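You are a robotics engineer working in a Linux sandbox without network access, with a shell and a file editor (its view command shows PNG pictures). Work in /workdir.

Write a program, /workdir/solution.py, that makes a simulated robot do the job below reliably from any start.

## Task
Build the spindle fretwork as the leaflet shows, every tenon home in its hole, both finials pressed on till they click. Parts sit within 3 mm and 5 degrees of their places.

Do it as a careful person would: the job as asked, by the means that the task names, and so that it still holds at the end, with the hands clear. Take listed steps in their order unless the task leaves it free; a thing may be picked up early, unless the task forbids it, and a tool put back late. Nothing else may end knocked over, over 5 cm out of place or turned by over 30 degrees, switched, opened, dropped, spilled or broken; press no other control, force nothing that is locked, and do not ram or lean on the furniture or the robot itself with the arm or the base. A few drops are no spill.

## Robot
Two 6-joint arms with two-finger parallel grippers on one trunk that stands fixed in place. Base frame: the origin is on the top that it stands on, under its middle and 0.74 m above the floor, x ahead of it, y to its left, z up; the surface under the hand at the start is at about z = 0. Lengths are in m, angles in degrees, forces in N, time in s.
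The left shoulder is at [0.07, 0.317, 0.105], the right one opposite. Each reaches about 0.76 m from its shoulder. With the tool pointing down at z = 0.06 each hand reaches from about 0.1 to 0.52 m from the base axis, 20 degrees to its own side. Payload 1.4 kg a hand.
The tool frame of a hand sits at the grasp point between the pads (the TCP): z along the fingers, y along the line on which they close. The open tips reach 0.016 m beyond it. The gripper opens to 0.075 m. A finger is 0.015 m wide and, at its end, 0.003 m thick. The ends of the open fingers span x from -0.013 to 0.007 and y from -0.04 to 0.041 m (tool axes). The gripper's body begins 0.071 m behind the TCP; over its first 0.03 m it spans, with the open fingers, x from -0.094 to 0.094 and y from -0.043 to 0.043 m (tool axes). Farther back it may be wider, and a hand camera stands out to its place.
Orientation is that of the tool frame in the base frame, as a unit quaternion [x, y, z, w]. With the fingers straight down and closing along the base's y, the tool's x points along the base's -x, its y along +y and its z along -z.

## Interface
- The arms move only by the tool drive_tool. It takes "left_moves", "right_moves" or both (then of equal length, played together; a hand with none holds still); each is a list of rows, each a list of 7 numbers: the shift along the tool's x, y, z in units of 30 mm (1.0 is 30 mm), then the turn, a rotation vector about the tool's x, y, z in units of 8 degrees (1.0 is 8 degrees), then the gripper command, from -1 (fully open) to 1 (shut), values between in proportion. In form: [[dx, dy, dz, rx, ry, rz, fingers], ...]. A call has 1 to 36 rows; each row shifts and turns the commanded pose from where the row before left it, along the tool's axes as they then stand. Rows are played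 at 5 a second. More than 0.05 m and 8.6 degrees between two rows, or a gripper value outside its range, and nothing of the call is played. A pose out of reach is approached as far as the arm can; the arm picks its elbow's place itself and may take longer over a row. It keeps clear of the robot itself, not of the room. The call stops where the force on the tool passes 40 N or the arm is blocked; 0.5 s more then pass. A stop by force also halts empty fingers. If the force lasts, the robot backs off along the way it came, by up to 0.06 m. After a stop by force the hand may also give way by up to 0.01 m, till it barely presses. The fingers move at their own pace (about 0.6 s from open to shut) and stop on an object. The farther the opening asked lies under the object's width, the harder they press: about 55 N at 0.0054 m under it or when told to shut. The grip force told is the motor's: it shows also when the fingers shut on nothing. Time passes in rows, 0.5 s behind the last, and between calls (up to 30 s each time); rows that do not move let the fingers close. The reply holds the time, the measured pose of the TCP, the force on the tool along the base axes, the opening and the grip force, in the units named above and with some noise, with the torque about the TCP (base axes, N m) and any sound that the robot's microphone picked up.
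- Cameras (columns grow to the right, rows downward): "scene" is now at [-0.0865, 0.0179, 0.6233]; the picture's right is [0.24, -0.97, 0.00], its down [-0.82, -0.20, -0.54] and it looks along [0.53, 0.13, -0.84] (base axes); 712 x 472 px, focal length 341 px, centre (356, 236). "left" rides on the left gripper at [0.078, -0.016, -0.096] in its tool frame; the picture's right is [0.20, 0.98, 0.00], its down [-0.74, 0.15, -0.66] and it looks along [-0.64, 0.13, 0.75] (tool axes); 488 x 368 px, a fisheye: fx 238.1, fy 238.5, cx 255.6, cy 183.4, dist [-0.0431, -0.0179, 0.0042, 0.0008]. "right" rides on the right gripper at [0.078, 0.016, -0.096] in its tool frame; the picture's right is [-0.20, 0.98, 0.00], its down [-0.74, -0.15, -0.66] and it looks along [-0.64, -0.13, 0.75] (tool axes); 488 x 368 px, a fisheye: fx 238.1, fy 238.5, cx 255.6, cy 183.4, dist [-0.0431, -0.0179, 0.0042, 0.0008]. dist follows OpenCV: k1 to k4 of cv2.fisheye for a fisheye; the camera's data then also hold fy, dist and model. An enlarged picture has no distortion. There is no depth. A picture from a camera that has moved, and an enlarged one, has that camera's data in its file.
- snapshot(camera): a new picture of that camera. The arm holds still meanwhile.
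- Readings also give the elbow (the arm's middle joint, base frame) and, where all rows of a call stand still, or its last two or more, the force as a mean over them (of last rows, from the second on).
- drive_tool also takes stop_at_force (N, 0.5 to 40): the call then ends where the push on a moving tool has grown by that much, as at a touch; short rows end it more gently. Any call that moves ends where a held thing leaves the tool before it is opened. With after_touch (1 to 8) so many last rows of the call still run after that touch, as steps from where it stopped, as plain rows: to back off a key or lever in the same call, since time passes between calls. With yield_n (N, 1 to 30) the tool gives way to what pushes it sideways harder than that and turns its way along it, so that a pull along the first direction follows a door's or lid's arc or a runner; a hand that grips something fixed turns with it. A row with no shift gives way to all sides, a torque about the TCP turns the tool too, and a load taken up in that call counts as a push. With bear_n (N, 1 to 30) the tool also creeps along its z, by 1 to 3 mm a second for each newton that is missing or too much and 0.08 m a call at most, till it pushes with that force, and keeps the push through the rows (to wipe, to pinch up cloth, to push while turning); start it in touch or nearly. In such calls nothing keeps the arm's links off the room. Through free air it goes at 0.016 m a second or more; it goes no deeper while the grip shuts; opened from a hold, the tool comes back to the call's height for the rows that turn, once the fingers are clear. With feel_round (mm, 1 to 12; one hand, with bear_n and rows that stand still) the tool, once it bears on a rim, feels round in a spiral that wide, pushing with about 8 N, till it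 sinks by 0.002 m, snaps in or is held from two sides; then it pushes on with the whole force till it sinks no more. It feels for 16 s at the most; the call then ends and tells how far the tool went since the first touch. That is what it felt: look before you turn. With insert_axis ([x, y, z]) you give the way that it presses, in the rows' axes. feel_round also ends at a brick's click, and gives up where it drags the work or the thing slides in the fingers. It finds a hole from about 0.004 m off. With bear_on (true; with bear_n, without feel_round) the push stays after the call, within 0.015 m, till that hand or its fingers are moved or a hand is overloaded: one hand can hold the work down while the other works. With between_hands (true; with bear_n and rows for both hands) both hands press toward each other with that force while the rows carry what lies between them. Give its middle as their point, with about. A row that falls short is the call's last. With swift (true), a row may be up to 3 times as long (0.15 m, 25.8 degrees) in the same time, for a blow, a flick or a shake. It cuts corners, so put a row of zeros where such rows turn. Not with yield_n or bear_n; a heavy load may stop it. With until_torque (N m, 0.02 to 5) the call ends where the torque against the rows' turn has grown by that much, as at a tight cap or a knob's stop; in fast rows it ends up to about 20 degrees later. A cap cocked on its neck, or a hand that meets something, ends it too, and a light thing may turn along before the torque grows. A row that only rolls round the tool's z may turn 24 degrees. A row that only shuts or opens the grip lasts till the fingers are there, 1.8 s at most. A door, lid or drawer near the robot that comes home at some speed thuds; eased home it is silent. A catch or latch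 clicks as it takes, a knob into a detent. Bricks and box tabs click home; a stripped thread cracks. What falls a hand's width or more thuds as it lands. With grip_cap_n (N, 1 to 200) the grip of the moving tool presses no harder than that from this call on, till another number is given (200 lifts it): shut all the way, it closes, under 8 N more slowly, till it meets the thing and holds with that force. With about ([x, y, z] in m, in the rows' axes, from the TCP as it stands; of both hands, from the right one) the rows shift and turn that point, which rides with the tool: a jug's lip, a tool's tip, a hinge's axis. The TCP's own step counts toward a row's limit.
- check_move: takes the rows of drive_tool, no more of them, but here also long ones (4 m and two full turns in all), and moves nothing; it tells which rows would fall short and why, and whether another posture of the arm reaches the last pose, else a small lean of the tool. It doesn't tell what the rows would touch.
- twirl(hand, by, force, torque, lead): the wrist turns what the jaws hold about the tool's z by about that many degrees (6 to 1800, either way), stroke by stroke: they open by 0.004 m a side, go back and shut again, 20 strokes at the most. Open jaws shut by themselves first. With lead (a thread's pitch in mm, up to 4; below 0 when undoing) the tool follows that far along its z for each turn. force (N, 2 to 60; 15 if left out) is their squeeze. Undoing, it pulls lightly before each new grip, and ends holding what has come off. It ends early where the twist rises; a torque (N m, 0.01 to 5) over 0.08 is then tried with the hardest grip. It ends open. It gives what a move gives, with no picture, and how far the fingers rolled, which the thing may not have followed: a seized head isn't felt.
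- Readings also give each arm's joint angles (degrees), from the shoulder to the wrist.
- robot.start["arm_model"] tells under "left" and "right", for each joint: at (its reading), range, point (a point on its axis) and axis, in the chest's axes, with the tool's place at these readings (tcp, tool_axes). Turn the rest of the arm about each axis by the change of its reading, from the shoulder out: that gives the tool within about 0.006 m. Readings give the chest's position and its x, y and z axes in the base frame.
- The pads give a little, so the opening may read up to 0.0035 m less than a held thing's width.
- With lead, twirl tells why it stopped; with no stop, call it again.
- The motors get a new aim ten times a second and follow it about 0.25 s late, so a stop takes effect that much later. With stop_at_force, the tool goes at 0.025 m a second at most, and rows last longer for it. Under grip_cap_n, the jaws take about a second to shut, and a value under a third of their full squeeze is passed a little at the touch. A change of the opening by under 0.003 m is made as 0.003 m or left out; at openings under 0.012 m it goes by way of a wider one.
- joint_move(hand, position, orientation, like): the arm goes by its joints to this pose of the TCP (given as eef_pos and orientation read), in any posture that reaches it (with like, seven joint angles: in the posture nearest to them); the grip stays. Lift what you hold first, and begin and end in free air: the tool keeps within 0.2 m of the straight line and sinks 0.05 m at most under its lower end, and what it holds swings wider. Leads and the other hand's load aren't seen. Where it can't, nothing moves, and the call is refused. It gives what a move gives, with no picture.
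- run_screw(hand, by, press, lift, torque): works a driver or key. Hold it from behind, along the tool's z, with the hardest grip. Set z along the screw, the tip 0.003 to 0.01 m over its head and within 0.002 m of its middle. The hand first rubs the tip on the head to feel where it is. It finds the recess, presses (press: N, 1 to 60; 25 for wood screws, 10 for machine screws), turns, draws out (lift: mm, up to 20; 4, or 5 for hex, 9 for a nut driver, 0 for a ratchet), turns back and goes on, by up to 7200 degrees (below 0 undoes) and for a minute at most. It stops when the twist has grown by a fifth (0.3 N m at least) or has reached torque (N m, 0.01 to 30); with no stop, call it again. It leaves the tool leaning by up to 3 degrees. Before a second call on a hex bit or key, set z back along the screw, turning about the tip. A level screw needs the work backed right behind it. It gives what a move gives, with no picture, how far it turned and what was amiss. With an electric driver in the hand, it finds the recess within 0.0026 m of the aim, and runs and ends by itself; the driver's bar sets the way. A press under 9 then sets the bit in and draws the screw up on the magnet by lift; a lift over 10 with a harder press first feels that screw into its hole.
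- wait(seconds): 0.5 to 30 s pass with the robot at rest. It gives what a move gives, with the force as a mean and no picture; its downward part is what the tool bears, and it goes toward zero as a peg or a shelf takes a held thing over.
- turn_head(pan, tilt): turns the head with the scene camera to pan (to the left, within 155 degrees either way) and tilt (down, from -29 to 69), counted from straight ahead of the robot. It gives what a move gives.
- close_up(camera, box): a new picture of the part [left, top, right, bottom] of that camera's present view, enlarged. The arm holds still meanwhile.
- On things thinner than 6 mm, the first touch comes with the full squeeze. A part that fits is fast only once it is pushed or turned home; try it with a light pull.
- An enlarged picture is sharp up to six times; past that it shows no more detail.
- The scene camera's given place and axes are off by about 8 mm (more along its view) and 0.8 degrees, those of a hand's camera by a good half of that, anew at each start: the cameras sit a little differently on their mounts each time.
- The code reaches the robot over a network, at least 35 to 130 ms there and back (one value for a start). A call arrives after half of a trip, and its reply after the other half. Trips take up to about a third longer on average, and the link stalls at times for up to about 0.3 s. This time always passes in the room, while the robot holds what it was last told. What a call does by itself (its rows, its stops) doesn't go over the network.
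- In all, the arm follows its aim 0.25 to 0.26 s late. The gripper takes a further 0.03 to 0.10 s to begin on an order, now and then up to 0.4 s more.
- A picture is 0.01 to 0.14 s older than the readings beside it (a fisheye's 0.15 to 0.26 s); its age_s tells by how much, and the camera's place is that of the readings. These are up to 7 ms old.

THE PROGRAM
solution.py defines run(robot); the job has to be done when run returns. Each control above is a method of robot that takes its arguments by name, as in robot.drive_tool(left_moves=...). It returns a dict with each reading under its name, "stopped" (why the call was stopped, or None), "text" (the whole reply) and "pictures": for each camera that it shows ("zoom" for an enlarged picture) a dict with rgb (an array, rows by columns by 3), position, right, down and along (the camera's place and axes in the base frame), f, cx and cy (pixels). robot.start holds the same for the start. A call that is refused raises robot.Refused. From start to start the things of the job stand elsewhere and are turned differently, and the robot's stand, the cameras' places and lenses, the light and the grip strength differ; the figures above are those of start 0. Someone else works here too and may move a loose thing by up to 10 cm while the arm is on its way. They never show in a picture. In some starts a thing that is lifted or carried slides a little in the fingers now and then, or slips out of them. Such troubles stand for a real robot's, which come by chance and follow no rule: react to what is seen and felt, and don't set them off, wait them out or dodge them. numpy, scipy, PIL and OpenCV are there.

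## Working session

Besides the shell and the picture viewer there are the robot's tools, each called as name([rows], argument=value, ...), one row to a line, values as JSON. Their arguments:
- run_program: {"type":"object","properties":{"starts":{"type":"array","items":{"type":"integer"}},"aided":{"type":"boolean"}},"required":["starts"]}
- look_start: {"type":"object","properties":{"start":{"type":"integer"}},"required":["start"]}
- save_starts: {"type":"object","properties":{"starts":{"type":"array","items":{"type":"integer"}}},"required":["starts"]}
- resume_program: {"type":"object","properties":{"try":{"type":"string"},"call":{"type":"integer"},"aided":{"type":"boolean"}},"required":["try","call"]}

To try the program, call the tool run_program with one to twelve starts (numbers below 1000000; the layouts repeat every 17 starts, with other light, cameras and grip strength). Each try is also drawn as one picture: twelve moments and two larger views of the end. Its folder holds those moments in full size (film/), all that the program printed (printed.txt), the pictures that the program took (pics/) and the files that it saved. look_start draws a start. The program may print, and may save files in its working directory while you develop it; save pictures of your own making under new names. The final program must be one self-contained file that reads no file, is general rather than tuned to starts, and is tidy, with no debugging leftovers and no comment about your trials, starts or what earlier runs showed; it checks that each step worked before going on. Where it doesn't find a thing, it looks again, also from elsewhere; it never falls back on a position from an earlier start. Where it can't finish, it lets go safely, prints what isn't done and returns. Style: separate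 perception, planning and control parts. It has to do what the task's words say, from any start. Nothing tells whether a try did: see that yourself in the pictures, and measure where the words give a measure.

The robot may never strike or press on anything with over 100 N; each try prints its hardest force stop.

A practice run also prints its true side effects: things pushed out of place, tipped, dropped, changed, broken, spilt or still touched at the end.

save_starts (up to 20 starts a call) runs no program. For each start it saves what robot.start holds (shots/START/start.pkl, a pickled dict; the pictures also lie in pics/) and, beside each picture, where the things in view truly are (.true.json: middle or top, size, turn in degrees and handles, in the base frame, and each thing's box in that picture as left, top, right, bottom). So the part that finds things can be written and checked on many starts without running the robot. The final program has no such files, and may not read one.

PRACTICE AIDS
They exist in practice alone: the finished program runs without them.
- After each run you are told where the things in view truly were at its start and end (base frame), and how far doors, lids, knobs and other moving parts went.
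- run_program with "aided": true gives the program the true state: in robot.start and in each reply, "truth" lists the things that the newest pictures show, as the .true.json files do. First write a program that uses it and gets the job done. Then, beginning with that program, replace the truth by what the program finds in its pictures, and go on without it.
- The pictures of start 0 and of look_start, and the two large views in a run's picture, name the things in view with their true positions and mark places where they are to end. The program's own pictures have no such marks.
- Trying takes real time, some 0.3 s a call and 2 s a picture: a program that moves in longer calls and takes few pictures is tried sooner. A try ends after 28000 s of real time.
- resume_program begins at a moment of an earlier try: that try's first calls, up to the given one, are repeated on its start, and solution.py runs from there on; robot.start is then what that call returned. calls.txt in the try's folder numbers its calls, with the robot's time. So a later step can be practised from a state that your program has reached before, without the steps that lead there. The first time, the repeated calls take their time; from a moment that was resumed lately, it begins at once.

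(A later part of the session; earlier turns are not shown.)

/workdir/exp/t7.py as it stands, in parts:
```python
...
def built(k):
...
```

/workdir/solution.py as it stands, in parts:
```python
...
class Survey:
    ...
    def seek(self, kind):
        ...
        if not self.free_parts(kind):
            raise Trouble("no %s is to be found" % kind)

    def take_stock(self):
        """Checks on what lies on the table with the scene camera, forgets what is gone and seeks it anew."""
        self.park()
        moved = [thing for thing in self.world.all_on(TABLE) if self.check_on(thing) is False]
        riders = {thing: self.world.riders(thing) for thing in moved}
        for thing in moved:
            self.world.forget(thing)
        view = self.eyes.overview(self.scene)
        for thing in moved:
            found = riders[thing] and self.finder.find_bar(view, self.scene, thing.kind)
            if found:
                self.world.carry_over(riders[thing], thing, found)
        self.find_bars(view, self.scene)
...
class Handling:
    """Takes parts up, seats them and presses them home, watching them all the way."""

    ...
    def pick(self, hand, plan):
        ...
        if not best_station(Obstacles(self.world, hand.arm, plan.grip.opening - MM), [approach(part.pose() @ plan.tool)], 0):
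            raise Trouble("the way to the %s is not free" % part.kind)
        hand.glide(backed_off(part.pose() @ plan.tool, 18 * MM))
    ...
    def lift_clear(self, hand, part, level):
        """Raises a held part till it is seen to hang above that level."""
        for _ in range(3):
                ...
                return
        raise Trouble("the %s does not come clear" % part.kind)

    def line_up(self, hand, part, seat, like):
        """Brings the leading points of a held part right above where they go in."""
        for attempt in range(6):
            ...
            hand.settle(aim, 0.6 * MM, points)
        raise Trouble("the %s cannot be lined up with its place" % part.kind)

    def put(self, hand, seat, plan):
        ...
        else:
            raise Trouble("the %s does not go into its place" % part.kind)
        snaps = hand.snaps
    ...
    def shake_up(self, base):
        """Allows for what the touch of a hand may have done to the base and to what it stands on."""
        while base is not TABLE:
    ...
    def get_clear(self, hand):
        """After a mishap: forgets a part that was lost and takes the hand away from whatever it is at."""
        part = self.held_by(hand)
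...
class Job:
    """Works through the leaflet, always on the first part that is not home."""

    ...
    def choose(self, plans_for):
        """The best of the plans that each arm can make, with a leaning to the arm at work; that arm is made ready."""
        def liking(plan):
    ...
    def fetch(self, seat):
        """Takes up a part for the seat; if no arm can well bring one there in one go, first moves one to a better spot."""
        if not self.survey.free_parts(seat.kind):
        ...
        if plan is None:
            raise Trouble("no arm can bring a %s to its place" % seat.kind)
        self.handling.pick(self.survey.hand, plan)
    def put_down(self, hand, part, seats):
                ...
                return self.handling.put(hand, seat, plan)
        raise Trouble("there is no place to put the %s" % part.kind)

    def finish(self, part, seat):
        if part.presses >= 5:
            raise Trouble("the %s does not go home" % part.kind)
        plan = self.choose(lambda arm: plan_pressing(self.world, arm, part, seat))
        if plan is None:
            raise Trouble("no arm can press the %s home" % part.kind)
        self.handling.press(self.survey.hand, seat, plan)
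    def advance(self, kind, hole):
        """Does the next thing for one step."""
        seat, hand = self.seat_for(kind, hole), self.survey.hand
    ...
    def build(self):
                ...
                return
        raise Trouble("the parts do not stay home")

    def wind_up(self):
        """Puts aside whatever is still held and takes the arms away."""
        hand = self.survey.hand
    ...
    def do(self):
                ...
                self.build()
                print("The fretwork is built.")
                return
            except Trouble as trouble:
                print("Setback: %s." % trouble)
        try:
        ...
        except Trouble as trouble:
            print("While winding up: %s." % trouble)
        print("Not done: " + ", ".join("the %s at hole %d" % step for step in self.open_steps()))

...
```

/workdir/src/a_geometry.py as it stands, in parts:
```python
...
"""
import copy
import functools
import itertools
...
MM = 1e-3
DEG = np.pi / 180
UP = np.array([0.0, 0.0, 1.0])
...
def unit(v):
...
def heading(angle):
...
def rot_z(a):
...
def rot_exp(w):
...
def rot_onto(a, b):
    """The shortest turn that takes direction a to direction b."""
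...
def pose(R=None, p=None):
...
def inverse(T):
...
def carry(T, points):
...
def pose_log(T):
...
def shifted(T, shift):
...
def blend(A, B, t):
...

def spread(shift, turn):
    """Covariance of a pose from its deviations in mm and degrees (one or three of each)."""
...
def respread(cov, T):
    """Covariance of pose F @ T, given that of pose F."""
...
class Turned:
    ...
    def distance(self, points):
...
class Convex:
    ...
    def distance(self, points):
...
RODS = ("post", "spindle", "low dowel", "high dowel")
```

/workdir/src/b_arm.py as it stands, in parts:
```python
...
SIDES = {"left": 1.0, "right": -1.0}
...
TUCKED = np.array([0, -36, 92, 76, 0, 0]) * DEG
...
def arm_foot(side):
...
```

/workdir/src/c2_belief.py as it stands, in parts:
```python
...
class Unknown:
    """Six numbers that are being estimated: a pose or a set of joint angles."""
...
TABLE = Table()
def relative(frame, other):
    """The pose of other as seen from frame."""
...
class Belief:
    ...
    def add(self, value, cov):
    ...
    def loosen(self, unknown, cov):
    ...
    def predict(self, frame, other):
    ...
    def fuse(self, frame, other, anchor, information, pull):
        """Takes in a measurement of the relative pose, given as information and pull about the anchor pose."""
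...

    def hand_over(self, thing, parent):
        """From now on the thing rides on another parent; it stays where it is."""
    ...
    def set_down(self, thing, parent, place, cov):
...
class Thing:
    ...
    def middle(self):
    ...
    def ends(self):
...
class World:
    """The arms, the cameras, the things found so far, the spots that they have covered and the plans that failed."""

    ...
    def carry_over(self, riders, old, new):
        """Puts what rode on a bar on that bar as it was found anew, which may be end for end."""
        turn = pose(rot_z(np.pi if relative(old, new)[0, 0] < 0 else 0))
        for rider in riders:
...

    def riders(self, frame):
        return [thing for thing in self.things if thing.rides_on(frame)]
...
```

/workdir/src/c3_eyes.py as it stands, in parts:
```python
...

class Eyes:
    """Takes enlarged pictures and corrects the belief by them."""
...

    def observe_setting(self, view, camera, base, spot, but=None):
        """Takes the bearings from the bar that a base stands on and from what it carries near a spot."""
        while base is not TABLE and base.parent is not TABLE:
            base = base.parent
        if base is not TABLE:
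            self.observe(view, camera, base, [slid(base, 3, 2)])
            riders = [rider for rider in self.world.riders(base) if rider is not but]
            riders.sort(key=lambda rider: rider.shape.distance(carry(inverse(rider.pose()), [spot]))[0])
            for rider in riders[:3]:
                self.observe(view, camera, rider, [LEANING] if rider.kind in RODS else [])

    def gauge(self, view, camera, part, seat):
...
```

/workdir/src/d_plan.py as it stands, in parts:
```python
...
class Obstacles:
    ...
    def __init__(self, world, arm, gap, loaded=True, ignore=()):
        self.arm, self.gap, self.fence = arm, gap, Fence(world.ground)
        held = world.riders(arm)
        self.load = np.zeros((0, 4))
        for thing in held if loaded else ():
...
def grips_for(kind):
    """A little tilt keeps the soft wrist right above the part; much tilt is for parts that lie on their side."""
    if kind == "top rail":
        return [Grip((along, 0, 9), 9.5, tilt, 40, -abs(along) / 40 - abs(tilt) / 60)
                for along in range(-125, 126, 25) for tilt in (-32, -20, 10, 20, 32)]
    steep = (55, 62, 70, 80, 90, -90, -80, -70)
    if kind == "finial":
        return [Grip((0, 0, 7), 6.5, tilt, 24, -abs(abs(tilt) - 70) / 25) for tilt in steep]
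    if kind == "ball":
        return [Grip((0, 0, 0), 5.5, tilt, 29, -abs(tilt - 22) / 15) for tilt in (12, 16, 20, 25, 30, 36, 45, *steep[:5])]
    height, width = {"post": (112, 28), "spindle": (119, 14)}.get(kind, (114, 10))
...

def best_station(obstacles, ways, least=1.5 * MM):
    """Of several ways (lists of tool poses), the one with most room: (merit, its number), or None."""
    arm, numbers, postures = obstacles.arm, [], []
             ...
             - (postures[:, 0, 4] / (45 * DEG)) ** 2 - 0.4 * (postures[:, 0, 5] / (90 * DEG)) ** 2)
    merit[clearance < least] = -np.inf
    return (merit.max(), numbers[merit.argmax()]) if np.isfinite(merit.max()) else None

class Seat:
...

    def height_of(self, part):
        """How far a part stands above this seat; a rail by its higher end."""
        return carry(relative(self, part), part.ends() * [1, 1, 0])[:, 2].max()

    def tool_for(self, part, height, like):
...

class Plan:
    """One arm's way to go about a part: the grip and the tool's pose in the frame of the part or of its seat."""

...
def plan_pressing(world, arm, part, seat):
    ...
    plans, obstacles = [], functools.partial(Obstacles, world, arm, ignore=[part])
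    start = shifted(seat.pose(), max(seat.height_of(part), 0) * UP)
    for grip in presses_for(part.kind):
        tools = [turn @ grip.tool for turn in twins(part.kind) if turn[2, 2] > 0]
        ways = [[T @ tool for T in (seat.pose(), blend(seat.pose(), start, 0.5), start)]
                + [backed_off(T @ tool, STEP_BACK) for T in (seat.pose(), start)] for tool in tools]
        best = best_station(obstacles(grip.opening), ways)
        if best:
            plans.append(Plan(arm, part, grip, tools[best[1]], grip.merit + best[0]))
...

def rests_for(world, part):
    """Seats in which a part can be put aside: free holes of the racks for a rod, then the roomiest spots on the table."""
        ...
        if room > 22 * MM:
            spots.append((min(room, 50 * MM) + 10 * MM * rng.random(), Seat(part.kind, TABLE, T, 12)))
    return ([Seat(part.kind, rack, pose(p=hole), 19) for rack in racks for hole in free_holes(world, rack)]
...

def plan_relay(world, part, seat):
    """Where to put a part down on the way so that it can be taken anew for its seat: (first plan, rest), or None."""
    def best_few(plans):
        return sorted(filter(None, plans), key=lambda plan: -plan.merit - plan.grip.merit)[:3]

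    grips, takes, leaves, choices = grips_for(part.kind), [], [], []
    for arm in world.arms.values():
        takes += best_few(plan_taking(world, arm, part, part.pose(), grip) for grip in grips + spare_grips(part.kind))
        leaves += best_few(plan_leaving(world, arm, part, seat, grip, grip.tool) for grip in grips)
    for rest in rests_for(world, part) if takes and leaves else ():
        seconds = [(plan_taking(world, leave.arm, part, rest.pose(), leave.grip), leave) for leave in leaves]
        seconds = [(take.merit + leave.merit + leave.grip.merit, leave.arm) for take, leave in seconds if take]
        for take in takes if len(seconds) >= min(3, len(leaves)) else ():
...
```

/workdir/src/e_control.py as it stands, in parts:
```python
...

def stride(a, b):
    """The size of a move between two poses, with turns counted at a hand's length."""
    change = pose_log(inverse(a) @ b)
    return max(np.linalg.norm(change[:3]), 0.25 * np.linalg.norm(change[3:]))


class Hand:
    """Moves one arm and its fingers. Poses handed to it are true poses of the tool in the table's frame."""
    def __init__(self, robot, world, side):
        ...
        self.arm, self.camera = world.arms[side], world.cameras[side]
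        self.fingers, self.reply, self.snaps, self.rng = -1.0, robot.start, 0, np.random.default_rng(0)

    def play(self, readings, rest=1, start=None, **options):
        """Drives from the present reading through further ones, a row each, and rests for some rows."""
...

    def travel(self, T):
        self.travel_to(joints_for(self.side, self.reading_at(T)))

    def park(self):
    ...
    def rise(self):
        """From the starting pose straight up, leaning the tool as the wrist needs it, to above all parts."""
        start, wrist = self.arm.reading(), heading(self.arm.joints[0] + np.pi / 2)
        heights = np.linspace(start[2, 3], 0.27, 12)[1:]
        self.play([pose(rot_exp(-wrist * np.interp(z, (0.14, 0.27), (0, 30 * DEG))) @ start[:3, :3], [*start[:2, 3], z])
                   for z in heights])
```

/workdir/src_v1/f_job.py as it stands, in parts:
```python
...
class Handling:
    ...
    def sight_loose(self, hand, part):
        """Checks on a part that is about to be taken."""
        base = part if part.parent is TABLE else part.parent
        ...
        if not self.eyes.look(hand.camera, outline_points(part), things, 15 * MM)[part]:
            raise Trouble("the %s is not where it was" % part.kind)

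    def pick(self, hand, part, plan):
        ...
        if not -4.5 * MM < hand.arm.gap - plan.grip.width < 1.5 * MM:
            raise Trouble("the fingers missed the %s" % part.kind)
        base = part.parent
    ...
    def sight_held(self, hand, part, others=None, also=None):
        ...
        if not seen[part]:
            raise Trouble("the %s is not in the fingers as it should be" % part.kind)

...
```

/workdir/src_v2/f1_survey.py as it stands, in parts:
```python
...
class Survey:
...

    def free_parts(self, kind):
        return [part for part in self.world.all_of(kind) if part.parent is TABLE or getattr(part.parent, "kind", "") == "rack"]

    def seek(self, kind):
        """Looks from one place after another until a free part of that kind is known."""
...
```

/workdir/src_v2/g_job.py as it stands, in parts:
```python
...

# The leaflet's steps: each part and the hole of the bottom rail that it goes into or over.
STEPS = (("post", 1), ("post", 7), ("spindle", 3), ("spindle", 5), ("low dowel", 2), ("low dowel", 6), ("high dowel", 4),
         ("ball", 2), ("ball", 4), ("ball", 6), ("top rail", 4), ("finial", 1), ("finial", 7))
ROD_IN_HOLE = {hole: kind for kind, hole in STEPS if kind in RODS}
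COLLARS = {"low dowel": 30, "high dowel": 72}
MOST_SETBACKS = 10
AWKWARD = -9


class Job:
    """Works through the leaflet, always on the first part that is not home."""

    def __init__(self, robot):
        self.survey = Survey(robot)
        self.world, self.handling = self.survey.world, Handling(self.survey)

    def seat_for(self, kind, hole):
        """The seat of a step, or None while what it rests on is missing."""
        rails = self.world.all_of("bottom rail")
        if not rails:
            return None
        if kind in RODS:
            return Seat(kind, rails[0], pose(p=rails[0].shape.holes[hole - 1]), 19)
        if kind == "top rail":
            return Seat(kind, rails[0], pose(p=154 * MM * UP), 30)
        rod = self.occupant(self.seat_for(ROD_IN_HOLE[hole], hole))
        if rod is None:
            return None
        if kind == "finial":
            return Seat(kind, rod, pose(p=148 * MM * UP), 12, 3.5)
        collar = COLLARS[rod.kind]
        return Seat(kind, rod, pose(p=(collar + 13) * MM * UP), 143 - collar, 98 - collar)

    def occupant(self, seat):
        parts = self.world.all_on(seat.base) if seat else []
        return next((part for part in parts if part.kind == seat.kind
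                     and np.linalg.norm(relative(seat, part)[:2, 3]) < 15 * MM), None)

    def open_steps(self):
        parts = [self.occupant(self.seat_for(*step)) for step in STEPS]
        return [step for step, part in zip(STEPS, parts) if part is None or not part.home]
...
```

```bash
cd /workdir; cat > /tmp/ed1.py <<'EOF'
import re
def sub(path, old, new, count=1):
    s=open(path).read()
    assert s.count(old)>=1, (path, old)
    assert count!=1 or s.count(old)==1, (path, 'many', old)
    open(path,'w').write(s.replace(old,new))
P='/workdir/src/d_plan.py'
sub(P,'''        self.arm, self.gap, self.fence = arm, gap, Fence(world.ground)
''','''        self.arm, self.gap, self.fence = arm, gap, Fence(world.ground)
        self.failures = [tool for failed, tool in world.failures if failed is arm]
''')
sub(P,'''    if kind == "finial":
        return [Grip((0, 0, 22), 0, tilt, 24, -abs(tilt - 11) / 4) for tilt in (9, 11, 13, 15, 17, 20, 24)]
    return [grip for grip in grips_for(kind) if grip.tool[2, 2] < -0.8]
''','''    if kind == "top rail":
        return [Grip((along, 0, 9), 9.5, tilt, 40, -abs(tilt) / 20) for along in range(-125, 126, 25) for tilt in (-20, 10, 20, 32)]
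    height, width = {"finial": (22, 24), "post": (112, 28), "spindle": (119, 14)}.get(kind, (126, 10))
    return [Grip((0, 0, height), 0, tilt, width, -abs(tilt - 11) / 4) for tilt in (9, 11, 13, 15, 17, 20, 24, 30)]
''')
sub(P,'''def best_station(obstacles, ways, least=1.5 * MM):
    """Of several ways (lists of tool poses), the one with most room: (merit, its number), or None."""''','''def best_station(obstacles, ways, least=1.5 * MM, bonus=lambda number: 0):
    """Of several ways (lists of tool poses), the roomiest that is unlike those that failed: (merit, its number), or None."""''')
sub(P,'''    merit[clearance < least] = -np.inf
''','''    merit += [bonus(k) - sum(5 * np.exp(-stride(ways[k][0], tool) / 0.12) for tool in obstacles.failures) for k in numbers]
    merit[clearance < least] = -np.inf
''')
sub(P,'''    def height_of(self, part):
        """How far a part stands above this seat; a rail by its higher end."""
        return carry(relative(self, part), part.ends() * [1, 1, 0])[:, 2].max()
''','''    def error_of(self, part):
        """The pose of a part in this seat's frame, without such turns as leave it looking the same."""
        T = relative(self, part)
        if part.kind == "top rail":
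            return T @ pose(rot_z(np.pi if T[0, 0] < 0 else 0))
        return pose(rot_onto(UP, T[:3, 2]) if part.kind in RODS else None, T[:3, 3])

    def heights_of(self, part):
        """How far a part, or each end of a rail, stands above this seat."""
        return carry(self.error_of(part), part.ends() * [1, 1, 0])[:, 2]

    def height_of(self, part):
        return self.heights_of(part).max()

    def lean_of(self, part):
        """How far the tip of a rod stands aside from where the top rail is to meet it."""
        return np.linalg.norm(carry(self.error_of(part), 143 * MM * UP)[:2]) if part.kind in RODS else 0.0

    def tool_at(self, plan):
        """The tool's pose for pressing a part, shifted to where that part is now."""
        point = carry(plan.tool, plan.grip.contact)
        return self.pose() @ shifted(plan.tool, carry(self.error_of(plan.part), point) - point)
''')
sub(P,'''class Plan:
''','''# The leaflet's steps: each part and the hole of the bottom rail that it goes into or over.
STEPS = (("post", 1), ("post", 7), ("spindle", 3), ("spindle", 5), ("low dowel", 2), ("low dowel", 6), ("high dowel", 4),
         ("ball", 2), ("ball", 4), ("ball", 6), ("top rail", 4), ("finial", 1), ("finial", 7))
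ROD_IN_HOLE = {hole: kind for kind, hole in STEPS if kind in RODS}
COLLARS = {"low dowel": 30, "high dowel": 72}


def seat_for(world, kind, hole):
    """The seat of a step, or None while what it rests on is missing."""
    rails = world.all_of("bottom rail")
    if not rails:
        return None
    if kind in RODS:
        return Seat(kind, rails[0], pose(p=rails[0].shape.holes[hole - 1]), 19)
    if kind == "top rail":
        return Seat(kind, rails[0], pose(p=154 * MM * UP), 30)
    rod = occupant(world, seat_for(world, ROD_IN_HOLE[hole], hole))
    if rod is None:
        return None
    if kind == "finial":
        return Seat(kind, rod, pose(p=148 * MM * UP), 12, 3.5)
    collar = COLLARS[rod.kind]
    return Seat(kind, rod, pose(p=(collar + 13) * MM * UP), 143 - collar, 98 - collar)


def occupant(world, seat):
    parts = world.all_on(seat.base) if seat else []
    return next((part for part in parts if part.kind == seat.kind and np.linalg.norm(relative(seat, part)[:2, 3]) < 15 * MM), None)


def open_steps(world):
    parts = [occupant(world, seat_for(world, *step)) for step in STEPS]
    return [step for step, part in zip(STEPS, parts) if part is None or not part.home]


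def foreseen(world, step):
    """The world as it will be when that step is due."""
    later, steps = copy.copy(world), STEPS[:STEPS.index(step)]
    used = [part for kind, _ in steps if kind != step[0] for part in world.free_parts(kind)]
    later.things = [thing for thing in world.things if thing not in used]
    for seat in (seat_for(later, *earlier) for earlier in steps):
        if occupant(later, seat) is None:
            later.things.append(Thing(seat.kind, seat.base, Unknown(seat.place, 0)))
    return later


class Plan:
''')
sub(P,'''    start = shifted(seat.pose(), max(seat.height_of(part), 0) * UP)
    for grip in presses_for(part.kind):
        tools = [turn @ grip.tool for turn in twins(part.kind) if turn[2, 2] > 0]
        ways = [[T @ tool for T in (seat.pose(), blend(seat.pose(), start, 0.5), start)]
                + [backed_off(T @ tool, STEP_BACK) for T in (seat.pose(), start)] for tool in tools]
        best = best_station(obstacles(grip.opening), ways)
''','''    heights = np.maximum(seat.heights_of(part), 0)
    start, along = shifted(seat.pose(), heights.max() * UP), 0.7 * part.ends()[:, 0] @ heights / (heights.sum() + 2 * MM)
    for grip in presses_for(part.kind):
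        tools = [turn @ grip.tool for turn in twins(part.kind) if turn[2, 2] > 0]
        ways = [[T @ tool for T in (seat.pose(), blend(seat.pose(), start, 0.5), start)]
                + [backed_off(T @ tool, STEP_BACK) for T in (seat.pose(), start)] for tool in tools]
        best = best_station(obstacles(grip.opening), ways, bonus=lambda k: -abs(carry(tools[k], grip.contact)[0] - along) / 0.04)
''')
sub(P,'''def plan_relay(world, part, seat):
    """Where to put a part down on the way so that it can be taken anew for its seat: (first plan, rest), or None."""
    def best_few(plans):
        return sorted(filter(None, plans), key=lambda plan: -plan.merit - plan.grip.merit)[:3]

    grips, takes, leaves, choices = grips_for(part.kind), [], [], []
    for arm in world.arms.values():
        takes += best_few(plan_taking(world, arm, part, part.pose(), grip) for grip in grips + spare_grips(part.kind))
        leaves += best_few(plan_leaving(world, arm, part, seat, grip, grip.tool) for grip in grips)
    for rest in rests_for(world, part) if takes and leaves else ():
        seconds = [(plan_taking(world, leave.arm, part, rest.pose(), leave.grip), leave) for leave in leaves]
''','''def ease_of_taking(world, part):
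    """The merit of the best way to take up a part at all; the search ends at an easy one."""
    ease = -np.inf
    for arm, grip in itertools.product(world.arms.values(), grips_for(part.kind) + spare_grips(part.kind)):
        plan = plan_taking(world, arm, part, part.pose(), grip) if ease < -3 else None
        ease = max(ease, plan.merit) if plan else ease
    return ease


def plan_relay(world, later, part, seat):
    """Where to put a part now so that it can be taken anew for its seat in the later world: (first plan, rest), or None."""
    def best_few(plans):
        return sorted(filter(None, plans), key=lambda plan: -plan.merit - plan.grip.merit)[:3]

    grips, takes, leaves, choices = grips_for(part.kind), [], [], []
    for arm in world.arms.values():
        takes += best_few(plan_taking(world, arm, part, part.pose(), grip) for grip in grips + spare_grips(part.kind))
        leaves += best_few(plan_leaving(later, arm, part, seat, grip, grip.tool) for grip in grips)
    for rest in rests_for(world, part) if takes and leaves else ():
        seconds = [(plan_taking(later, leave.arm, part, rest.pose(), leave.grip), leave) for leave in leaves]
''')
# stride moves to geometry
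E='/workdir/src/e_control.py'
st='''def stride(a, b):
    """The size of a move between two poses, with turns counted at a hand's length."""
    change = pose_log(inverse(a) @ b)
    return max(np.linalg.norm(change[:3]), 0.25 * np.linalg.norm(change[3:]))


'''
sub(E,st,'')
sub('/workdir/src/a_geometry.py','def spread(shift, turn):',st+'def spread(shift, turn):')
sub(E,'''        self.fingers, self.reply, self.snaps, self.rng = -1.0, robot.start, 0, np.random.default_rng(0)
''','''        self.fingers, self.reply, self.snaps, self.rng = -1.0, robot.start, 0, np.random.default_rng(0)
        self.errand = None
''')
sub(E,'''    def travel(self, T):
''','''    def travel(self, T):
        self.errand = T
''')
B='/workdir/src/c2_belief.py'
sub(B,'''    def riders(self, frame):''','''    def free_parts(self, kind):
        return [part for part in self.all_of(kind) if part.parent is TABLE or part.parent in self.all_of("rack")]

    def riders(self, frame):''')
sub(B,'''the spots that they have covered and the plans that failed."""''','''the spots that they have covered and the tool poses that failed."""''')
EOF
python3 /tmp/ed1.py && echo ok
```

```text
ok
```

```bash
cd /workdir; cat > src/f1_survey.py <<'EOF'


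# ======================================================================================
# Control: looking around
# ======================================================================================

BARS = {"bottom rail": 1, "top rail": 1, "rack": 2}
KIT = collections.Counter(kind for kind, _ in STEPS)
TOUR = ((0, 35, 0.4), (35, 45, 0.3), (-30, 30, 0.3), (30, 45, 0.3), (-35, 55, 0.3), (20, 25, 0.35))


class Survey:
    """Moves the arms out of the scene camera's way, or their cameras about, to learn where everything is."""

    def __init__(self, robot):
        self.world = World(robot.start)
        self.eyes = Eyes(robot, self.world)
        self.finder, self.scene = Finder(self.eyes), self.world.cameras["scene"]
        self.hands = {side: Hand(robot, self.world, side) for side in SIDES}
        self.hand, self.unsorted = None, {}

    def park(self):
        """Clears the scene camera's view; a held part stays over the table, and the long top rail where it is."""
        for hand in sorted(self.hands.values(), key=lambda hand: hand is not self.hand):
            if hand.held() is None:
                hand.park()
            elif hand.held().kind != "top rail":
                hand.travel_to(np.r_[SIDES[hand.side] * 50 * DEG, TUCKED[1:]])

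    def use(self, side):
        """Makes way for that arm and, the first time, learns its errors."""
        for hand in self.hands.values():
            if hand.side != side:
                hand.park()
        self.hand = self.hands[side]
        if not self.hand.arm.learnt:
            self.learn_arm(self.hand)
            self.hand.arm.learnt = True
        return self.hand

    def sides_by_ease(self, target):
        """The arms to look at a spot with: the one that holds a part, else both, the handier one first."""
        return ([side for side, hand in self.hands.items() if hand.held()]
                or sorted(SIDES, key=lambda side: np.linalg.norm(target - arm_foot(side)) - 0.25 * self.world.arms[side].learnt))

    def view_from_hand(self, side, target, *wish):
        """Takes a hand to where its camera sees the target; gives that camera, or None if there is no such place."""
        hand = self.use(side)
        joints = plan_viewpoint(self.world, hand.arm, target, *wish)
        if joints is None:
            return None
        hand.travel_to(joints)
        return hand.camera

    def observe_bars(self, view, camera, target):
        bars = [bar for bar in self.world.all_on(TABLE) if bar.kind in BARS]
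        for bar in sorted(bars, key=lambda bar: np.linalg.norm(bar.middle() - target)):
            self.eyes.observe(view, camera, bar)

    def learn_arm(self, hand):
        """Finds the errors of an arm and its camera by looking at the nearest rails and racks from several sides."""
        bars = [bar.middle() for bar in self.world.all_on(TABLE) if bar.kind in BARS]
        bars.sort(key=lambda middle: np.linalg.norm(middle - arm_foot(hand.side)))
        for target, wish in zip(itertools.cycle(bars[:3]), TOUR):
            joints = plan_viewpoint(self.world, hand.arm, target, *wish)
            if joints is not None:
                hand.travel_to(joints)
                view = self.eyes.overview(hand.camera)
                self.eyes.observe_fingers(view, hand.camera)
                self.observe_bars(view, hand.camera, target)

    def outlooks(self, cells, unseen):
        """Cameras to look with: the scene camera with the arms in ever new places, and the hands' over the unseen cells."""
        yield self.scene
        self.park()
        yield self.scene
        spots = list(WORK_AREA[48::60, 40::64].reshape(-1, 3))
        while spots:
            interest = unseen * np.exp(np.minimum(Fence(self.world.ground).distance(cells), 0) / 0.08)
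            target = spots.pop(np.argmax((cdist(spots, cells) < 0.11) @ interest))
            camera = self.view_from_hand(self.sides_by_ease(target)[0], target, 0, 15, 0.35)
            if camera is not None:
                yield camera
                yield self.scene

    def search(self, wanted):
        """Looks from one place after another till at least that many things of each kind are known."""
        def missing():
            return [kind for kind, count in wanted.items() if len(self.world.all_of(kind)) < count]

        cells = WORK_AREA[::4, ::4].reshape(-1, 3) + 12 * MM * UP
        unseen, fresh = np.ones(len(cells)), np.ones(len(cells), bool)
        for camera in self.outlooks(cells, unseen) if missing() else ():
            covered = camera.covers(carry(inverse(camera.pose()), cells))
            shown = unscreened(camera, cells, covered, self.world.screens(camera))
            if camera is self.scene and (shown & fresh).sum() < 20:
                continue
            view = self.eyes.overview(camera)
            if camera is self.scene:
                fresh &= ~shown
            else:
                self.observe_bars(view, camera, camera.pose()[:3, 3])
            unseen[shown & self.eyes.sample(view, camera, cells[None])[1][0]] *= 0.1
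            self.find_bars(view, camera)
            self.finder.find_loose(view, camera, [kind for kind, count in KIT.items() if len(self.world.all_of(kind)) < count])
            if not missing():
                return

    def find_bars(self, view, camera):
        for kind, count in BARS.items():
            for _ in range(count - len(self.world.all_of(kind))):
                bar = self.finder.find_bar(view, camera, kind)
                if bar is not None and kind == "rack":
                    self.doubt_holes(bar)

    def doubt_holes(self, rack):
        """All holes of a rack are to be looked at; till then those that seem free count as holding the thickest rod."""
        for hole in free_holes(self.world, rack):
            self.world.add("post", rack, pose(p=hole), IN_HOLE)
        self.unsorted.update({rod: [] for rod in self.world.all_on(rack)})

    def doubt(self, part):
        """A part was not seen where it should be."""
        if part.parent in self.world.all_of("rack"):
            self.doubt_holes(part.parent)
        else:
            self.world.forget(part)

    def sort_rods(self):
        """Looks at the racks from the side to tell what stands in their doubtful holes."""
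        for rack in self.world.all_of("rack"):
            rods, target = [rod for rod in self.world.all_on(rack) if rod in self.unsorted], rack.middle() + 60 * MM * UP
            for side, tilt, offset in itertools.product(self.sides_by_ease(target), (50, 35), (0, 35)):
                if all(is_clear(self.unsorted[rod]) for rod in rods):
                    break
                outward, across = target - arm_foot(side), rack.pose()[:3, 1]
                swing = np.arctan(np.cross(outward, across)[2] / (outward @ across + 1e-9)) / DEG
                camera = self.view_from_hand(side, target, np.clip(swing, -55, 55) - np.sign(swing) * offset, tilt, 0.35)
                view = camera and self.eyes.shoot(camera, np.concatenate([thing.outline() for thing in (rack, *rods)]))
                if view and self.eyes.observe(view, camera, rack, [slid(rack, 3, 2)]):
                    for rod in rods:
                        self.unsorted[rod] += self.finder.rod_scores(view, camera, rod)
            if rods and not any(self.unsorted[rod] for rod in rods):
                self.world.forget(rack)
                raise Trouble("a rack is not where it was")
            for rod in rods:
                kind = rod_kind(self.unsorted.pop(rod))
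                self.world.forget(rod)
                if kind is not None:
                    self.world.add(kind, rack, rod.place.value, IN_HOLE)

    def check_on(self, thing):
        """Forgets a thing that is gone from its spot; a bottom rail that carries parts is only let go for a newly found one."""
        view = self.eyes.shoot(self.scene, thing.outline(), 25 * MM)
        if view and self.eyes.observe(view, self.scene, thing, [slid(thing, 3, 2), slid(thing, 10, 6)]) is False:
            riders = self.world.riders(thing)
            self.world.forget(thing)
            if riders and thing.kind == "bottom rail":
                self.world.carry_over(riders, thing, self.finder.find_bar(self.eyes.overview(self.scene), self.scene, thing.kind))

    def take_stock(self):
        """Checks on what lies on the table and seeks whatever is missing of the kit."""
        self.park()
        for thing in self.world.all_on(TABLE):
            self.check_on(thing)
        self.search(BARS)
        rails = self.world.all_of("bottom rail")
        if not rails:
            raise Trouble("the bottom rail is not to be found")
        self.use(self.sides_by_ease(rails[0].middle())[0])
        self.sort_rods()
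        self.search(KIT)
        if any(len(self.world.all_of(kind)) < KIT[kind] for kind in RODS):
            for rack in self.world.all_of("rack"):
                self.doubt_holes(rack)
        self.sort_rods()
EOF
cat > src/f2_handling.py <<'EOF'


# ======================================================================================
# Control: handling the parts
# ======================================================================================

ENTRY = 4 * MM
NUDGES = np.array([(0, 0), (0, 0), (2, 0), (-2, 0), (0, 2), (0, -2)]) * MM


def verdict(sightings):
    """True if any view showed a thing, else False if one should have, else None."""
    return True if True in sightings else False if False in sightings else None


class Handling:
    """Takes parts up, seats them and presses them home, watching them all the way."""

    def __init__(self, survey):
        self.survey, self.world, self.eyes, self.scene = survey, survey.world, survey.eyes, survey.scene
        self.belief, self.grip, self.origin = survey.world.belief, None, None

    def sight_loose(self, hand, part):
        """Checks on a part that is about to be taken."""
        view = self.eyes.shoot(hand.camera, part.outline(), 15 * MM)
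        if view is not None:
            self.eyes.observe_setting(view, hand.camera, part.parent, part)
            leeways = [slid(part, 2, 3), slid(part, 7, 10)] if part.parent is TABLE else [LEANING, spread(1, 2)]
            if self.eyes.observe(view, hand.camera, part, leeways):
                return
        self.survey.doubt(part)
        raise Trouble("the %s is not where it was" % part.kind)

    def sight_held(self, hand, part, base=TABLE):
        """Finds how a part sits in the fingers and where the base under it is.

        The scene camera helps out where the hand's own fails, and with the top rail and the finials, of which that sees little."""
        self.belief.loosen(part.place, in_fingers(part, 0.3, 0.3))
        leeways, held, setting = [in_fingers(part, 3, 3), in_fingers(part, 10, 8), in_fingers(part, 16, 22)], [], []
        for camera in (hand.camera, self.scene):
            below = base is not TABLE and (base.kind in RODS or camera is self.scene)
            view = self.eyes.shoot(camera, np.r_[part.outline(), base.outline(90 * MM)] if below else part.outline(), 15 * MM)
            if view is not None:
                held.append(self.eyes.observe(view, camera, part, () if verdict(held) else leeways))
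                setting.append(self.eyes.observe_setting(view, camera, base, part))
            if verdict(held) and verdict(setting) and (base is TABLE or part.kind not in ("top rail", "finial")):
                return
        if verdict(setting) is False:
            raise Trouble("what the %s goes onto is not where it was" % part.kind)
        if verdict(held) is False or not verdict(held) and base is TABLE:
            raise Trouble("the %s is not in the fingers as it should be" % part.kind)

    def pick(self, hand, plan):
        part, base, self.grip = plan.part, plan.part.parent, plan.grip
        hand.set_fingers(plan.grip.opening)
        hand.travel(backed_off(part.pose() @ plan.tool))
        self.sight_loose(hand, part)
        if not best_station(Obstacles(self.world, hand.arm, plan.grip.opening - MM), [approach(part.pose() @ plan.tool)], 0):
            raise Trouble("the way to the %s is not free" % part.kind)
        hand.glide(backed_off(part.pose() @ plan.tool, 18 * MM))
        self.sight_loose(hand, part)
        hand.settle(part.pose() @ plan.tool, 1 * MM, step=5 * MM)
        hand.set_fingers(0)
        if not -4.5 * MM < hand.arm.gap - plan.grip.width < 1.5 * MM:
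            raise Trouble("the fingers missed the %s" % part.kind)
        held, self.origin = inverse(plan.tool), Seat(part.kind, base, part.place.value, 12 if base is TABLE else 19)
        self.belief.set_down(part, hand.arm, held, respread(spread((1.5, 0.4, 1.5), (0.7, 2, 0.7)), held))
        self.lift_clear(hand, part, 0 if base is TABLE else base.shape.size[2])
        self.shake_up(base)

    def lift_clear(self, hand, part, level):
        """Raises a held part till it is seen to hang above that level."""
        for _ in range(3):
            hand.withdraw(max(level + 12 * MM - part.outline()[:, 2].min(), 8 * MM) * UP)
            self.sight_held(hand, part)
            if part.outline()[:, 2].min() > level + 4 * MM:
                return
        raise Trouble("the %s does not come clear" % part.kind)

    def line_up(self, hand, part, seat, like):
        """Brings the leading points of a held part right above where they go in."""
        for attempt in range(6):
            self.sight_held(hand, part, seat.base)
            aim, points = seat.tool_for(part, seat.stroke + 4 * MM, like), carry(part.place.value, part.ends())
            miss = np.linalg.norm(hand.miss(aim, points)[:, :2], axis=1).max()
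            doubt = np.sqrt(np.trace(self.belief.predict(seat, part)[1][:2, :2]))
            if seat.base is TABLE or attempt and max(miss, doubt - 0.5 * MM) < (0.6 + 0.35 * attempt) * MM:
                return
            hand.settle(aim, 0.6 * MM, points)
        raise Trouble("the %s cannot be lined up with its place" % part.kind)

    def enter(self, hand, part, seat, like):
        """Feels a held part a little way into its seat; gives the tool's pose that would have it home and the points that bear."""
        across = unit(like[:3, 1] * [1, 1, 0])
        for attempt, nudge in enumerate(NUDGES @ [np.cross(across, UP), across]):
            self.line_up(hand, part, seat, like)
            seated = shifted(seat.tool_for(part, seat.stroke, like), nudge - seat.stroke * UP)
            points = carry(part.place.value, part.ends()) if part.kind == "top rail" else [self.grip.contact]
            if hand.push(seated, points, seat.stroke - ENTRY, np.inf, 11 if attempt else 7) < seat.stroke - ENTRY + 0.5 * MM:
                return seated, points
            hand.glide(seat.tool_for(part, seat.stroke + HOVER, like))
        raise Trouble("the %s does not go into its place" % part.kind)

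    def put(self, hand, seat, plan):
        """Carries the held part to its seat, lowers it in and lets go; a top rail that stands on a rod's tip is lifted off again."""
        part, like = plan.part, seat.pose() @ plan.tool
        hand.travel(seat.tool_for(part, seat.stroke + HOVER, like))
        seated, points = self.enter(hand, part, seat, like)
        snaps, balked = hand.snaps, False
        try:
            hand.push(seated, points, seat.slack, 4, 6 if seat.base is TABLE else 22)
            if part.kind == "top rail" and seat.base is not TABLE and part.balks < 2:
                self.belief.loosen(part.place, in_fingers(part, 2, 2))
                self.sight_held(hand, part, seat.base)
                balked = seat.height_of(part) > 8 * MM
        finally:
            part.clicked, part.balks = hand.snaps > snaps, part.balks + balked
            if not balked:
                self.let_go(hand, part, seat.base)
        if balked:
            self.lift_clear(hand, part, seat.pose()[2, 3] + seat.stroke)
        elif seat.base is not TABLE:
            self.inspect(hand.camera, part, seat)

    def let_go(self, hand, part, base):
        hand.set_fingers(self.grip.opening)
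        self.belief.hand_over(part, base)
        self.belief.loosen(part.place, slid(part, 2, 4) + spread(1, 2) if base is TABLE else spread(0.5, 0.5))
        self.shake_up(base)
        hand.back_off()

    def shake_up(self, base):
        """Allows for what the touch of a hand may have done to the base and to what it stands on."""
        while base is not TABLE:
            self.belief.loosen(base.place, slid(base, 1, 0.4) if base.parent is TABLE else 0.1 * LEANING)
            base = base.parent

    def inspect(self, camera, part, seat):
        """Looks how a part stands on its seat, with the scene camera too if need be; tells as Eyes.gauge does."""
        way = np.concatenate([carry(shifted(seat.pose(), height * UP) @ inverse(part.pose()), part.outline())
                              for height in (0, seat.stroke)])
        sightings = []
        for camera in (self.scene, camera) if part.kind == "top rail" else (camera, self.scene):
            view = not verdict(sightings) and self.eyes.shoot(camera, way, 20 * MM)
            if view:
                self.eyes.observe_setting(view, camera, seat.base, part)
                sightings.append(self.judge(view, camera, part, seat))
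        return verdict(sightings)

    def judge(self, view, camera, part, seat):
        """Tells if a part is seen on its seat and notes if it is home; each press that it has had speaks for that."""
        seen, allowed = self.eyes.gauge(view, camera, part, seat), (1.7 + 0.6 * part.presses) * MM
        if seen is not None:
            low = seen and seat.height_of(part) < allowed
            if low and part.kind in RODS:
                self.belief.bring_down(seat, part)
            part.home = low and seat.lean_of(part) < allowed and (part.kind != "finial" or part.clicked or part.presses >= 3)
        return seen

    def press(self, hand, seat, plan):
        """Bears on a part that is not home yet, upright: with the finger tips on a ball, else with the part in the grip."""
        part, grip, planned = plan.part, plan.grip, seat.tool_at(plan)
        hand.set_fingers(grip.opening)
        hand.travel(backed_off(planned, STEP_BACK))
        if self.inspect(hand.camera, part, seat) is False:
            self.world.forget(part)
            raise Trouble("the %s is not in its place" % part.kind)
        if part.home or stride(planned, seat.tool_at(plan)) > 6 * MM:
            return
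        hand.glide(backed_off(seat.tool_at(plan), STEP_BACK))
        hand.settle(shifted(seat.tool_at(plan), (0 if grip.pinch else 3 * MM) * UP), step=5 * MM)
        hand.set_fingers(0 if grip.pinch else grip.width)
        snaps, most = hand.snaps, min(26 + 5 * part.presses, 36)
        try:
            firm = most if part.kind == "finial" else 5 + 5 * part.presses
            hand.push(seat.pose() @ plan.tool, [grip.contact], 0, firm, most)
        finally:
            part.clicked, part.presses = part.clicked or hand.snaps > snaps, part.presses + 1
            hand.set_fingers(grip.opening)
            self.shake_up(seat.base)
            hand.back_off(STEP_BACK)
        self.inspect(hand.camera, part, seat)

    def get_clear(self, hand):
        """After a mishap: forgets a part that was lost and takes the hand away from whatever it is at."""
        if hand.held() is not None and hand.arm.gap < 4 * MM:
            self.world.forget(hand.held())
        if hand.held() is None and hand.fingers == 1:
            hand.set_fingers(self.grip.opening)
        if Obstacles(self.world, hand.arm, hand.arm.gap).clearance(hand.arm.joints)[0, 0] < 6 * MM:
            hand.withdraw(25 * MM * (-hand.arm.pose()[:3, 2] if hand.held() is None else UP))
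EOF
cat > src/g_job.py <<'EOF'


# ======================================================================================
# The job
# ======================================================================================

MOST_SETBACKS = 12
AWKWARD = -9


class Job:
    """Works through the leaflet, always on the first part that is not home."""

    def __init__(self, robot):
        self.survey = Survey(robot)
        self.world, self.handling, self.stuck_at = self.survey.world, Handling(self.survey), None

    def choose(self, plans_for):
        """The best of the plans that each arm can make, with a leaning to the arm at work; that arm is made ready."""
        def liking(plan):
            return plan.merit + plan.arm.learnt + (plan.arm is self.survey.hand.arm)

        arms = sorted(self.world.arms.values(), key=lambda arm: arm is not self.survey.hand.arm)
        plan = plans_for(arms[0])
        if plan is None or plan.merit < -3:
            plan = max(filter(None, (plan, plans_for(arms[1]))), key=liking, default=None)
        if plan is None:
            return None
        known = plan.arm.learnt
        self.survey.use(plan.arm.side)
        return plan if known else self.choose(plans_for)

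    def move_aside(self, part, seat, later):
        """Moves a part to a spot from which it is well brought to its seat in the later world; tells if there is one."""
        first, rest = plan_relay(self.world, later, part, seat) or (None, None)
        if first is not None:
            hand = self.survey.use(first.arm.side)
            self.handling.pick(hand, plan_transfer(self.world, hand.arm, part, part.pose(), rest, [first.grip]) or first)
            part.moved_aside = True
            self.put_down(hand, [rest])
        return first is not None

    def look_ahead(self):
        """Moves the balls and finials that the growing fretwork would put out of reach."""
        for step in (("ball", 4), ("finial", 1)):
            for part in self.world.free_parts(step[0]):
                later = foreseen(self.world, step)
                ease = ease_of_taking(later, part)
                if ease < -6 and not part.moved_aside and ease_of_taking(self.world, part) > ease + 2:
                    self.move_aside(part, seat_for(later, *step), later)

    def fetch(self, seat):
        """Takes up a part for the seat; if no arm can well bring one there in one go, first moves one to a better spot."""
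        parts, grips = self.world.free_parts(seat.kind), grips_for(seat.kind)
        if not parts:
            raise Trouble("no %s is to be found" % seat.kind)
        plan = self.choose(lambda arm: best_plan(plan_transfer(self.world, arm, part, part.pose(), seat, grips) for part in parts))
        for part in parts:
            if (plan is None or plan.merit < AWKWARD and not part.moved_aside) and self.move_aside(part, seat, self.world):
                return
        if plan is None:
            raise Trouble("no arm can bring a %s to its place" % seat.kind)
        self.handling.pick(self.survey.hand, plan)

    def put_down(self, hand, seats):
        """Puts the held part on the first of the seats that the arm can reach, else back where it came from, else aside."""
        def all_seats():
            yield from seats
            if self.handling.origin.base in (TABLE, *self.world.things):
                yield self.handling.origin
            for slack in (0, 6):
                yield from sorted(rests_for(self.world, part, slack),
                                  key=lambda rest: (rest.base is TABLE, np.linalg.norm(rest.pose()[:3, 3] - part.middle())))

        part = hand.held()
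        for seat in all_seats():
            plan = plan_leaving(self.world, hand.arm, part, seat, self.handling.grip, inverse(part.place.value))
            if plan is not None:
                self.handling.put(hand, seat, plan)
            if hand.held() is None:
                return
        raise Trouble("there is no place to put the %s" % part.kind)

    def finish(self, part, seat):
        if part.presses >= 6:
            raise Trouble("the %s does not go home" % part.kind)
        plan = self.choose(lambda arm: plan_pressing(self.world, arm, part, seat))
        if plan is None:
            raise Trouble("no arm can press the %s home" % part.kind)
        self.handling.press(self.survey.hand, seat, plan)

    def advance(self, kind, hole):
        """Does the next thing for one step."""
        seat, hand = seat_for(self.world, kind, hole), self.survey.hand
        part = occupant(self.world, seat)
        if hand.held() is not None:
            self.put_down(hand, [seat] if hand.held().kind == kind and part is None else [])
        elif part is not None:
            self.finish(part, seat)
        elif kind != "top rail" or self.review()[:1] == [(kind, hole)]:
            self.fetch(seat)

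    def review(self):
        """Checks that what has been built is still home and if the next part has dropped into its seat; gives the open steps."""
        self.survey.park()
        world, eyes, scene = self.world, self.survey.eyes, self.survey.scene
        rail, unseen = world.all_of("bottom rail")[0], []
        view = eyes.shoot(scene, np.r_[rail.outline(), rail.outline() + 0.19 * UP], 15 * MM)
        if view and eyes.observe(view, scene, rail, [slid(rail, 3, 2)]):
            for step in STEPS[-3:] if occupant(world, seat_for(world, *STEPS[-3])) else STEPS:
                seat = seat_for(world, *step)
                part = occupant(world, seat)
                if part is None:
                    self.try_seat(view, seat)
                    break
                if self.handling.judge(view, scene, part, seat) is False:
                    unseen.append((part, seat))
        for part, seat in unseen:
            camera = self.survey.view_from_hand(self.survey.sides_by_ease(part.middle())[0], part.middle(), 0, 55, 0.25)
            if not (camera and self.handling.inspect(camera, part, seat)):
                world.forget(part)
        return open_steps(world)

    def try_seat(self, view, seat):
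        """Looks whether a part that has gone missing is in this seat."""
        if len(self.world.all_of(seat.kind)) < KIT[seat.kind]:
            part = self.world.add(seat.kind, seat.base, seat.place, IN_HOLE)
            if not self.handling.judge(view, self.survey.scene, part, seat):
                self.world.forget(part)

    def get_ready(self):
        """At the start and after each setback: frees the hands and finds out how things stand."""
        for hand in self.survey.hands.values():
            hand.rise()
        if self.survey.hand is not None:
            self.handling.get_clear(self.survey.hand)
        self.survey.find_frame()
        self.review()
        self.survey.find_kit()
        if self.survey.hand.held() is None:
            self.look_ahead()

    def build(self):
        for _ in range(8 * len(STEPS)):
            steps = open_steps(self.world) or self.review()
            if not steps:
                return
            if steps != self.stuck_at:
                self.world.failures.clear()
            self.advance(*steps[0])
        raise Trouble("the parts do not stay home")

    def note_setback(self):
        """From the second setback on the same step, the plans keep away from what has failed."""
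        steps, hand = open_steps(self.world), self.survey.hand
        if steps == self.stuck_at and hand is not None and hand.errand is not None:
            self.world.failures.append((hand.arm, hand.errand))
        self.stuck_at = steps

    def wind_up(self):
        """Puts aside whatever is still held and takes the arms away."""
        hand = self.survey.hand
        if hand is not None:
            self.handling.get_clear(hand)
            if hand.held() is not None:
                self.put_down(hand, [])
        self.survey.park()

    def do(self):
        for _ in range(MOST_SETBACKS):
            try:
                self.get_ready()
                self.build()
                print("The fretwork is built.")
                return
            except Trouble as trouble:
                print("Setback: %s." % trouble)
                self.note_setback()
        try:
            self.wind_up()
        except Trouble as trouble:
            print("While winding up: %s." % trouble)
        print("Not done: " + ", ".join("the %s at hole %d" % step for step in open_steps(self.world)))


def run(robot):
    Job(robot).do()
EOF
cat > /tmp/ed2.py <<'EOF'
exec(open('/tmp/ed1.py').read().split("P='/workdir")[0])
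S='/workdir/src/f1_survey.py'
sub(S,'''    def take_stock(self):
        """Checks on what lies on the table and seeks whatever is missing of the kit."""
        self.park()
        for thing in self.world.all_on(TABLE):
            self.check_on(thing)
        self.search(BARS)
        rails = self.world.all_of("bottom rail")
        if not rails:
            raise Trouble("the bottom rail is not to be found")
        self.use(self.sides_by_ease(rails[0].middle())[0])
        self.sort_rods()
''','''    def find_frame(self):
        """Checks on what lies on the table and seeks the rails and racks that are not known."""
        self.park()
        for thing in self.world.all_on(TABLE):
            self.check_on(thing)
        self.search(BARS)
        if not self.world.all_of("bottom rail"):
            raise Trouble("the bottom rail is not to be found")

    def find_kit(self):
        """Seeks whatever else is missing of the kit."""
        self.use(self.hand.side if self.hand else self.sides_by_ease(self.world.all_of("bottom rail")[0].middle())[0])
        self.sort_rods()
''')
B='/workdir/src/c2_belief.py'
sub(B,'''        """Puts what rode on a bar on that bar as it was found anew, which may be end for end."""
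''','''        """Puts what rode on a bar on that bar as it was found anew, which may be end for end; failing that, as it was."""
        if new is None:
            self.things.append(old)
            new = old
''')
sub(B,'''    def hand_over(self, thing, parent):''','''    def bring_down(self, frame, thing):
        """Takes it as known that a thing stands at no height in that frame."""
        T, information = relative(frame, thing), np.diag([0, 0, 1, 0, 0, 0]) / (0.3 * MM) ** 2
        self.fuse(frame, thing, T, information, -T[2, 3] * information[2])

    def hand_over(self, thing, parent):''')
C='/workdir/src/c3_eyes.py'
sub(C,'''    def observe_setting(self, view, camera, base, spot, but=None):
        """Takes the bearings from the bar that a base stands on and from what it carries near a spot."""
        while base is not TABLE and base.parent is not TABLE:
            base = base.parent
        if base is not TABLE:
            self.observe(view, camera, base, [slid(base, 3, 2)])
            riders = [rider for rider in self.world.riders(base) if rider is not but]
            riders.sort(key=lambda rider: rider.shape.distance(carry(inverse(rider.pose()), [spot]))[0])
            for rider in riders[:3]:
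                self.observe(view, camera, rider, [LEANING] if rider.kind in RODS else [])
''','''    def observe_setting(self, view, camera, base, part):
        """Takes the bearings from the bar that a base stands on and from what it carries near a part; tells if any is seen."""
        if base is TABLE:
            return True
        while base.parent is not TABLE:
            base = base.parent
        sightings = [self.observe(view, camera, base, [slid(base, 3, 2)])]
        riders = [rider for rider in self.world.riders(base) if rider is not part]
        riders.sort(key=lambda rider: rider.shape.distance(carry(inverse(rider.pose()), [part.middle()]))[0])
        for rider in riders[:None if isinstance(part.shape, Bar) else 3]:
            sightings.append(self.observe(view, camera, rider, [LEANING] if rider.kind in RODS else []))
        return verdict(sightings)
''')
v='''def verdict(sightings):
    """True if any view showed a thing, else False if one should have, else None."""
    return True if True in sightings else False if False in sightings else None


'''
sub('/workdir/src/f2_handling.py',v,'')
sub(C,'class Eyes:',v+'class Eyes:')
sub('/workdir/src/a_geometry.py','import copy\n','import collections\nimport copy\n')
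P='/workdir/src/d_plan.py'
sub(P,'def rests_for(world, part):','def rests_for(world, part, slack=0):')
sub(P,'Seat(part.kind, TABLE, T, 12)))','Seat(part.kind, TABLE, T, 12 + slack, slack)))')
E='/workdir/src/e_control.py'
sub(E,'''        self.errand = None
''','''        self.errand, self.risen = None, False

    def held(self):
        return next(iter(self.world.all_on(self.arm)), None)
''')
sub(E,'''        start, wrist = self.arm.reading(), heading(self.arm.joints[0] + np.pi / 2)
        heights = np.linspace(start[2, 3], 0.27, 12)[1:]
        self.play([pose(rot_exp(-wrist * np.interp(z, (0.14, 0.27), (0, 30 * DEG))) @ start[:3, :3], [*start[:2, 3], z])
                   for z in heights])
''','''        if not self.risen:
            start, wrist, self.risen = self.arm.reading(), heading(self.arm.joints[0] + np.pi / 2), True
            self.play([pose(rot_exp(-wrist * np.interp(z, (0.14, 0.27), (0, 30 * DEG))) @ start[:3, :3], [*start[:2, 3], z])
                       for z in np.linspace(start[2, 3], 0.27, 12)[1:]])
''')
EOF
python3 /tmp/ed2.py && cat src/[a-z]*.py > /tmp/all.py && python3 -m py_compile /tmp/all.py && python3 -m pyflakes /tmp/all.py 2>&1 | head
```

```text
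python3.13: No module named pyflakes
```

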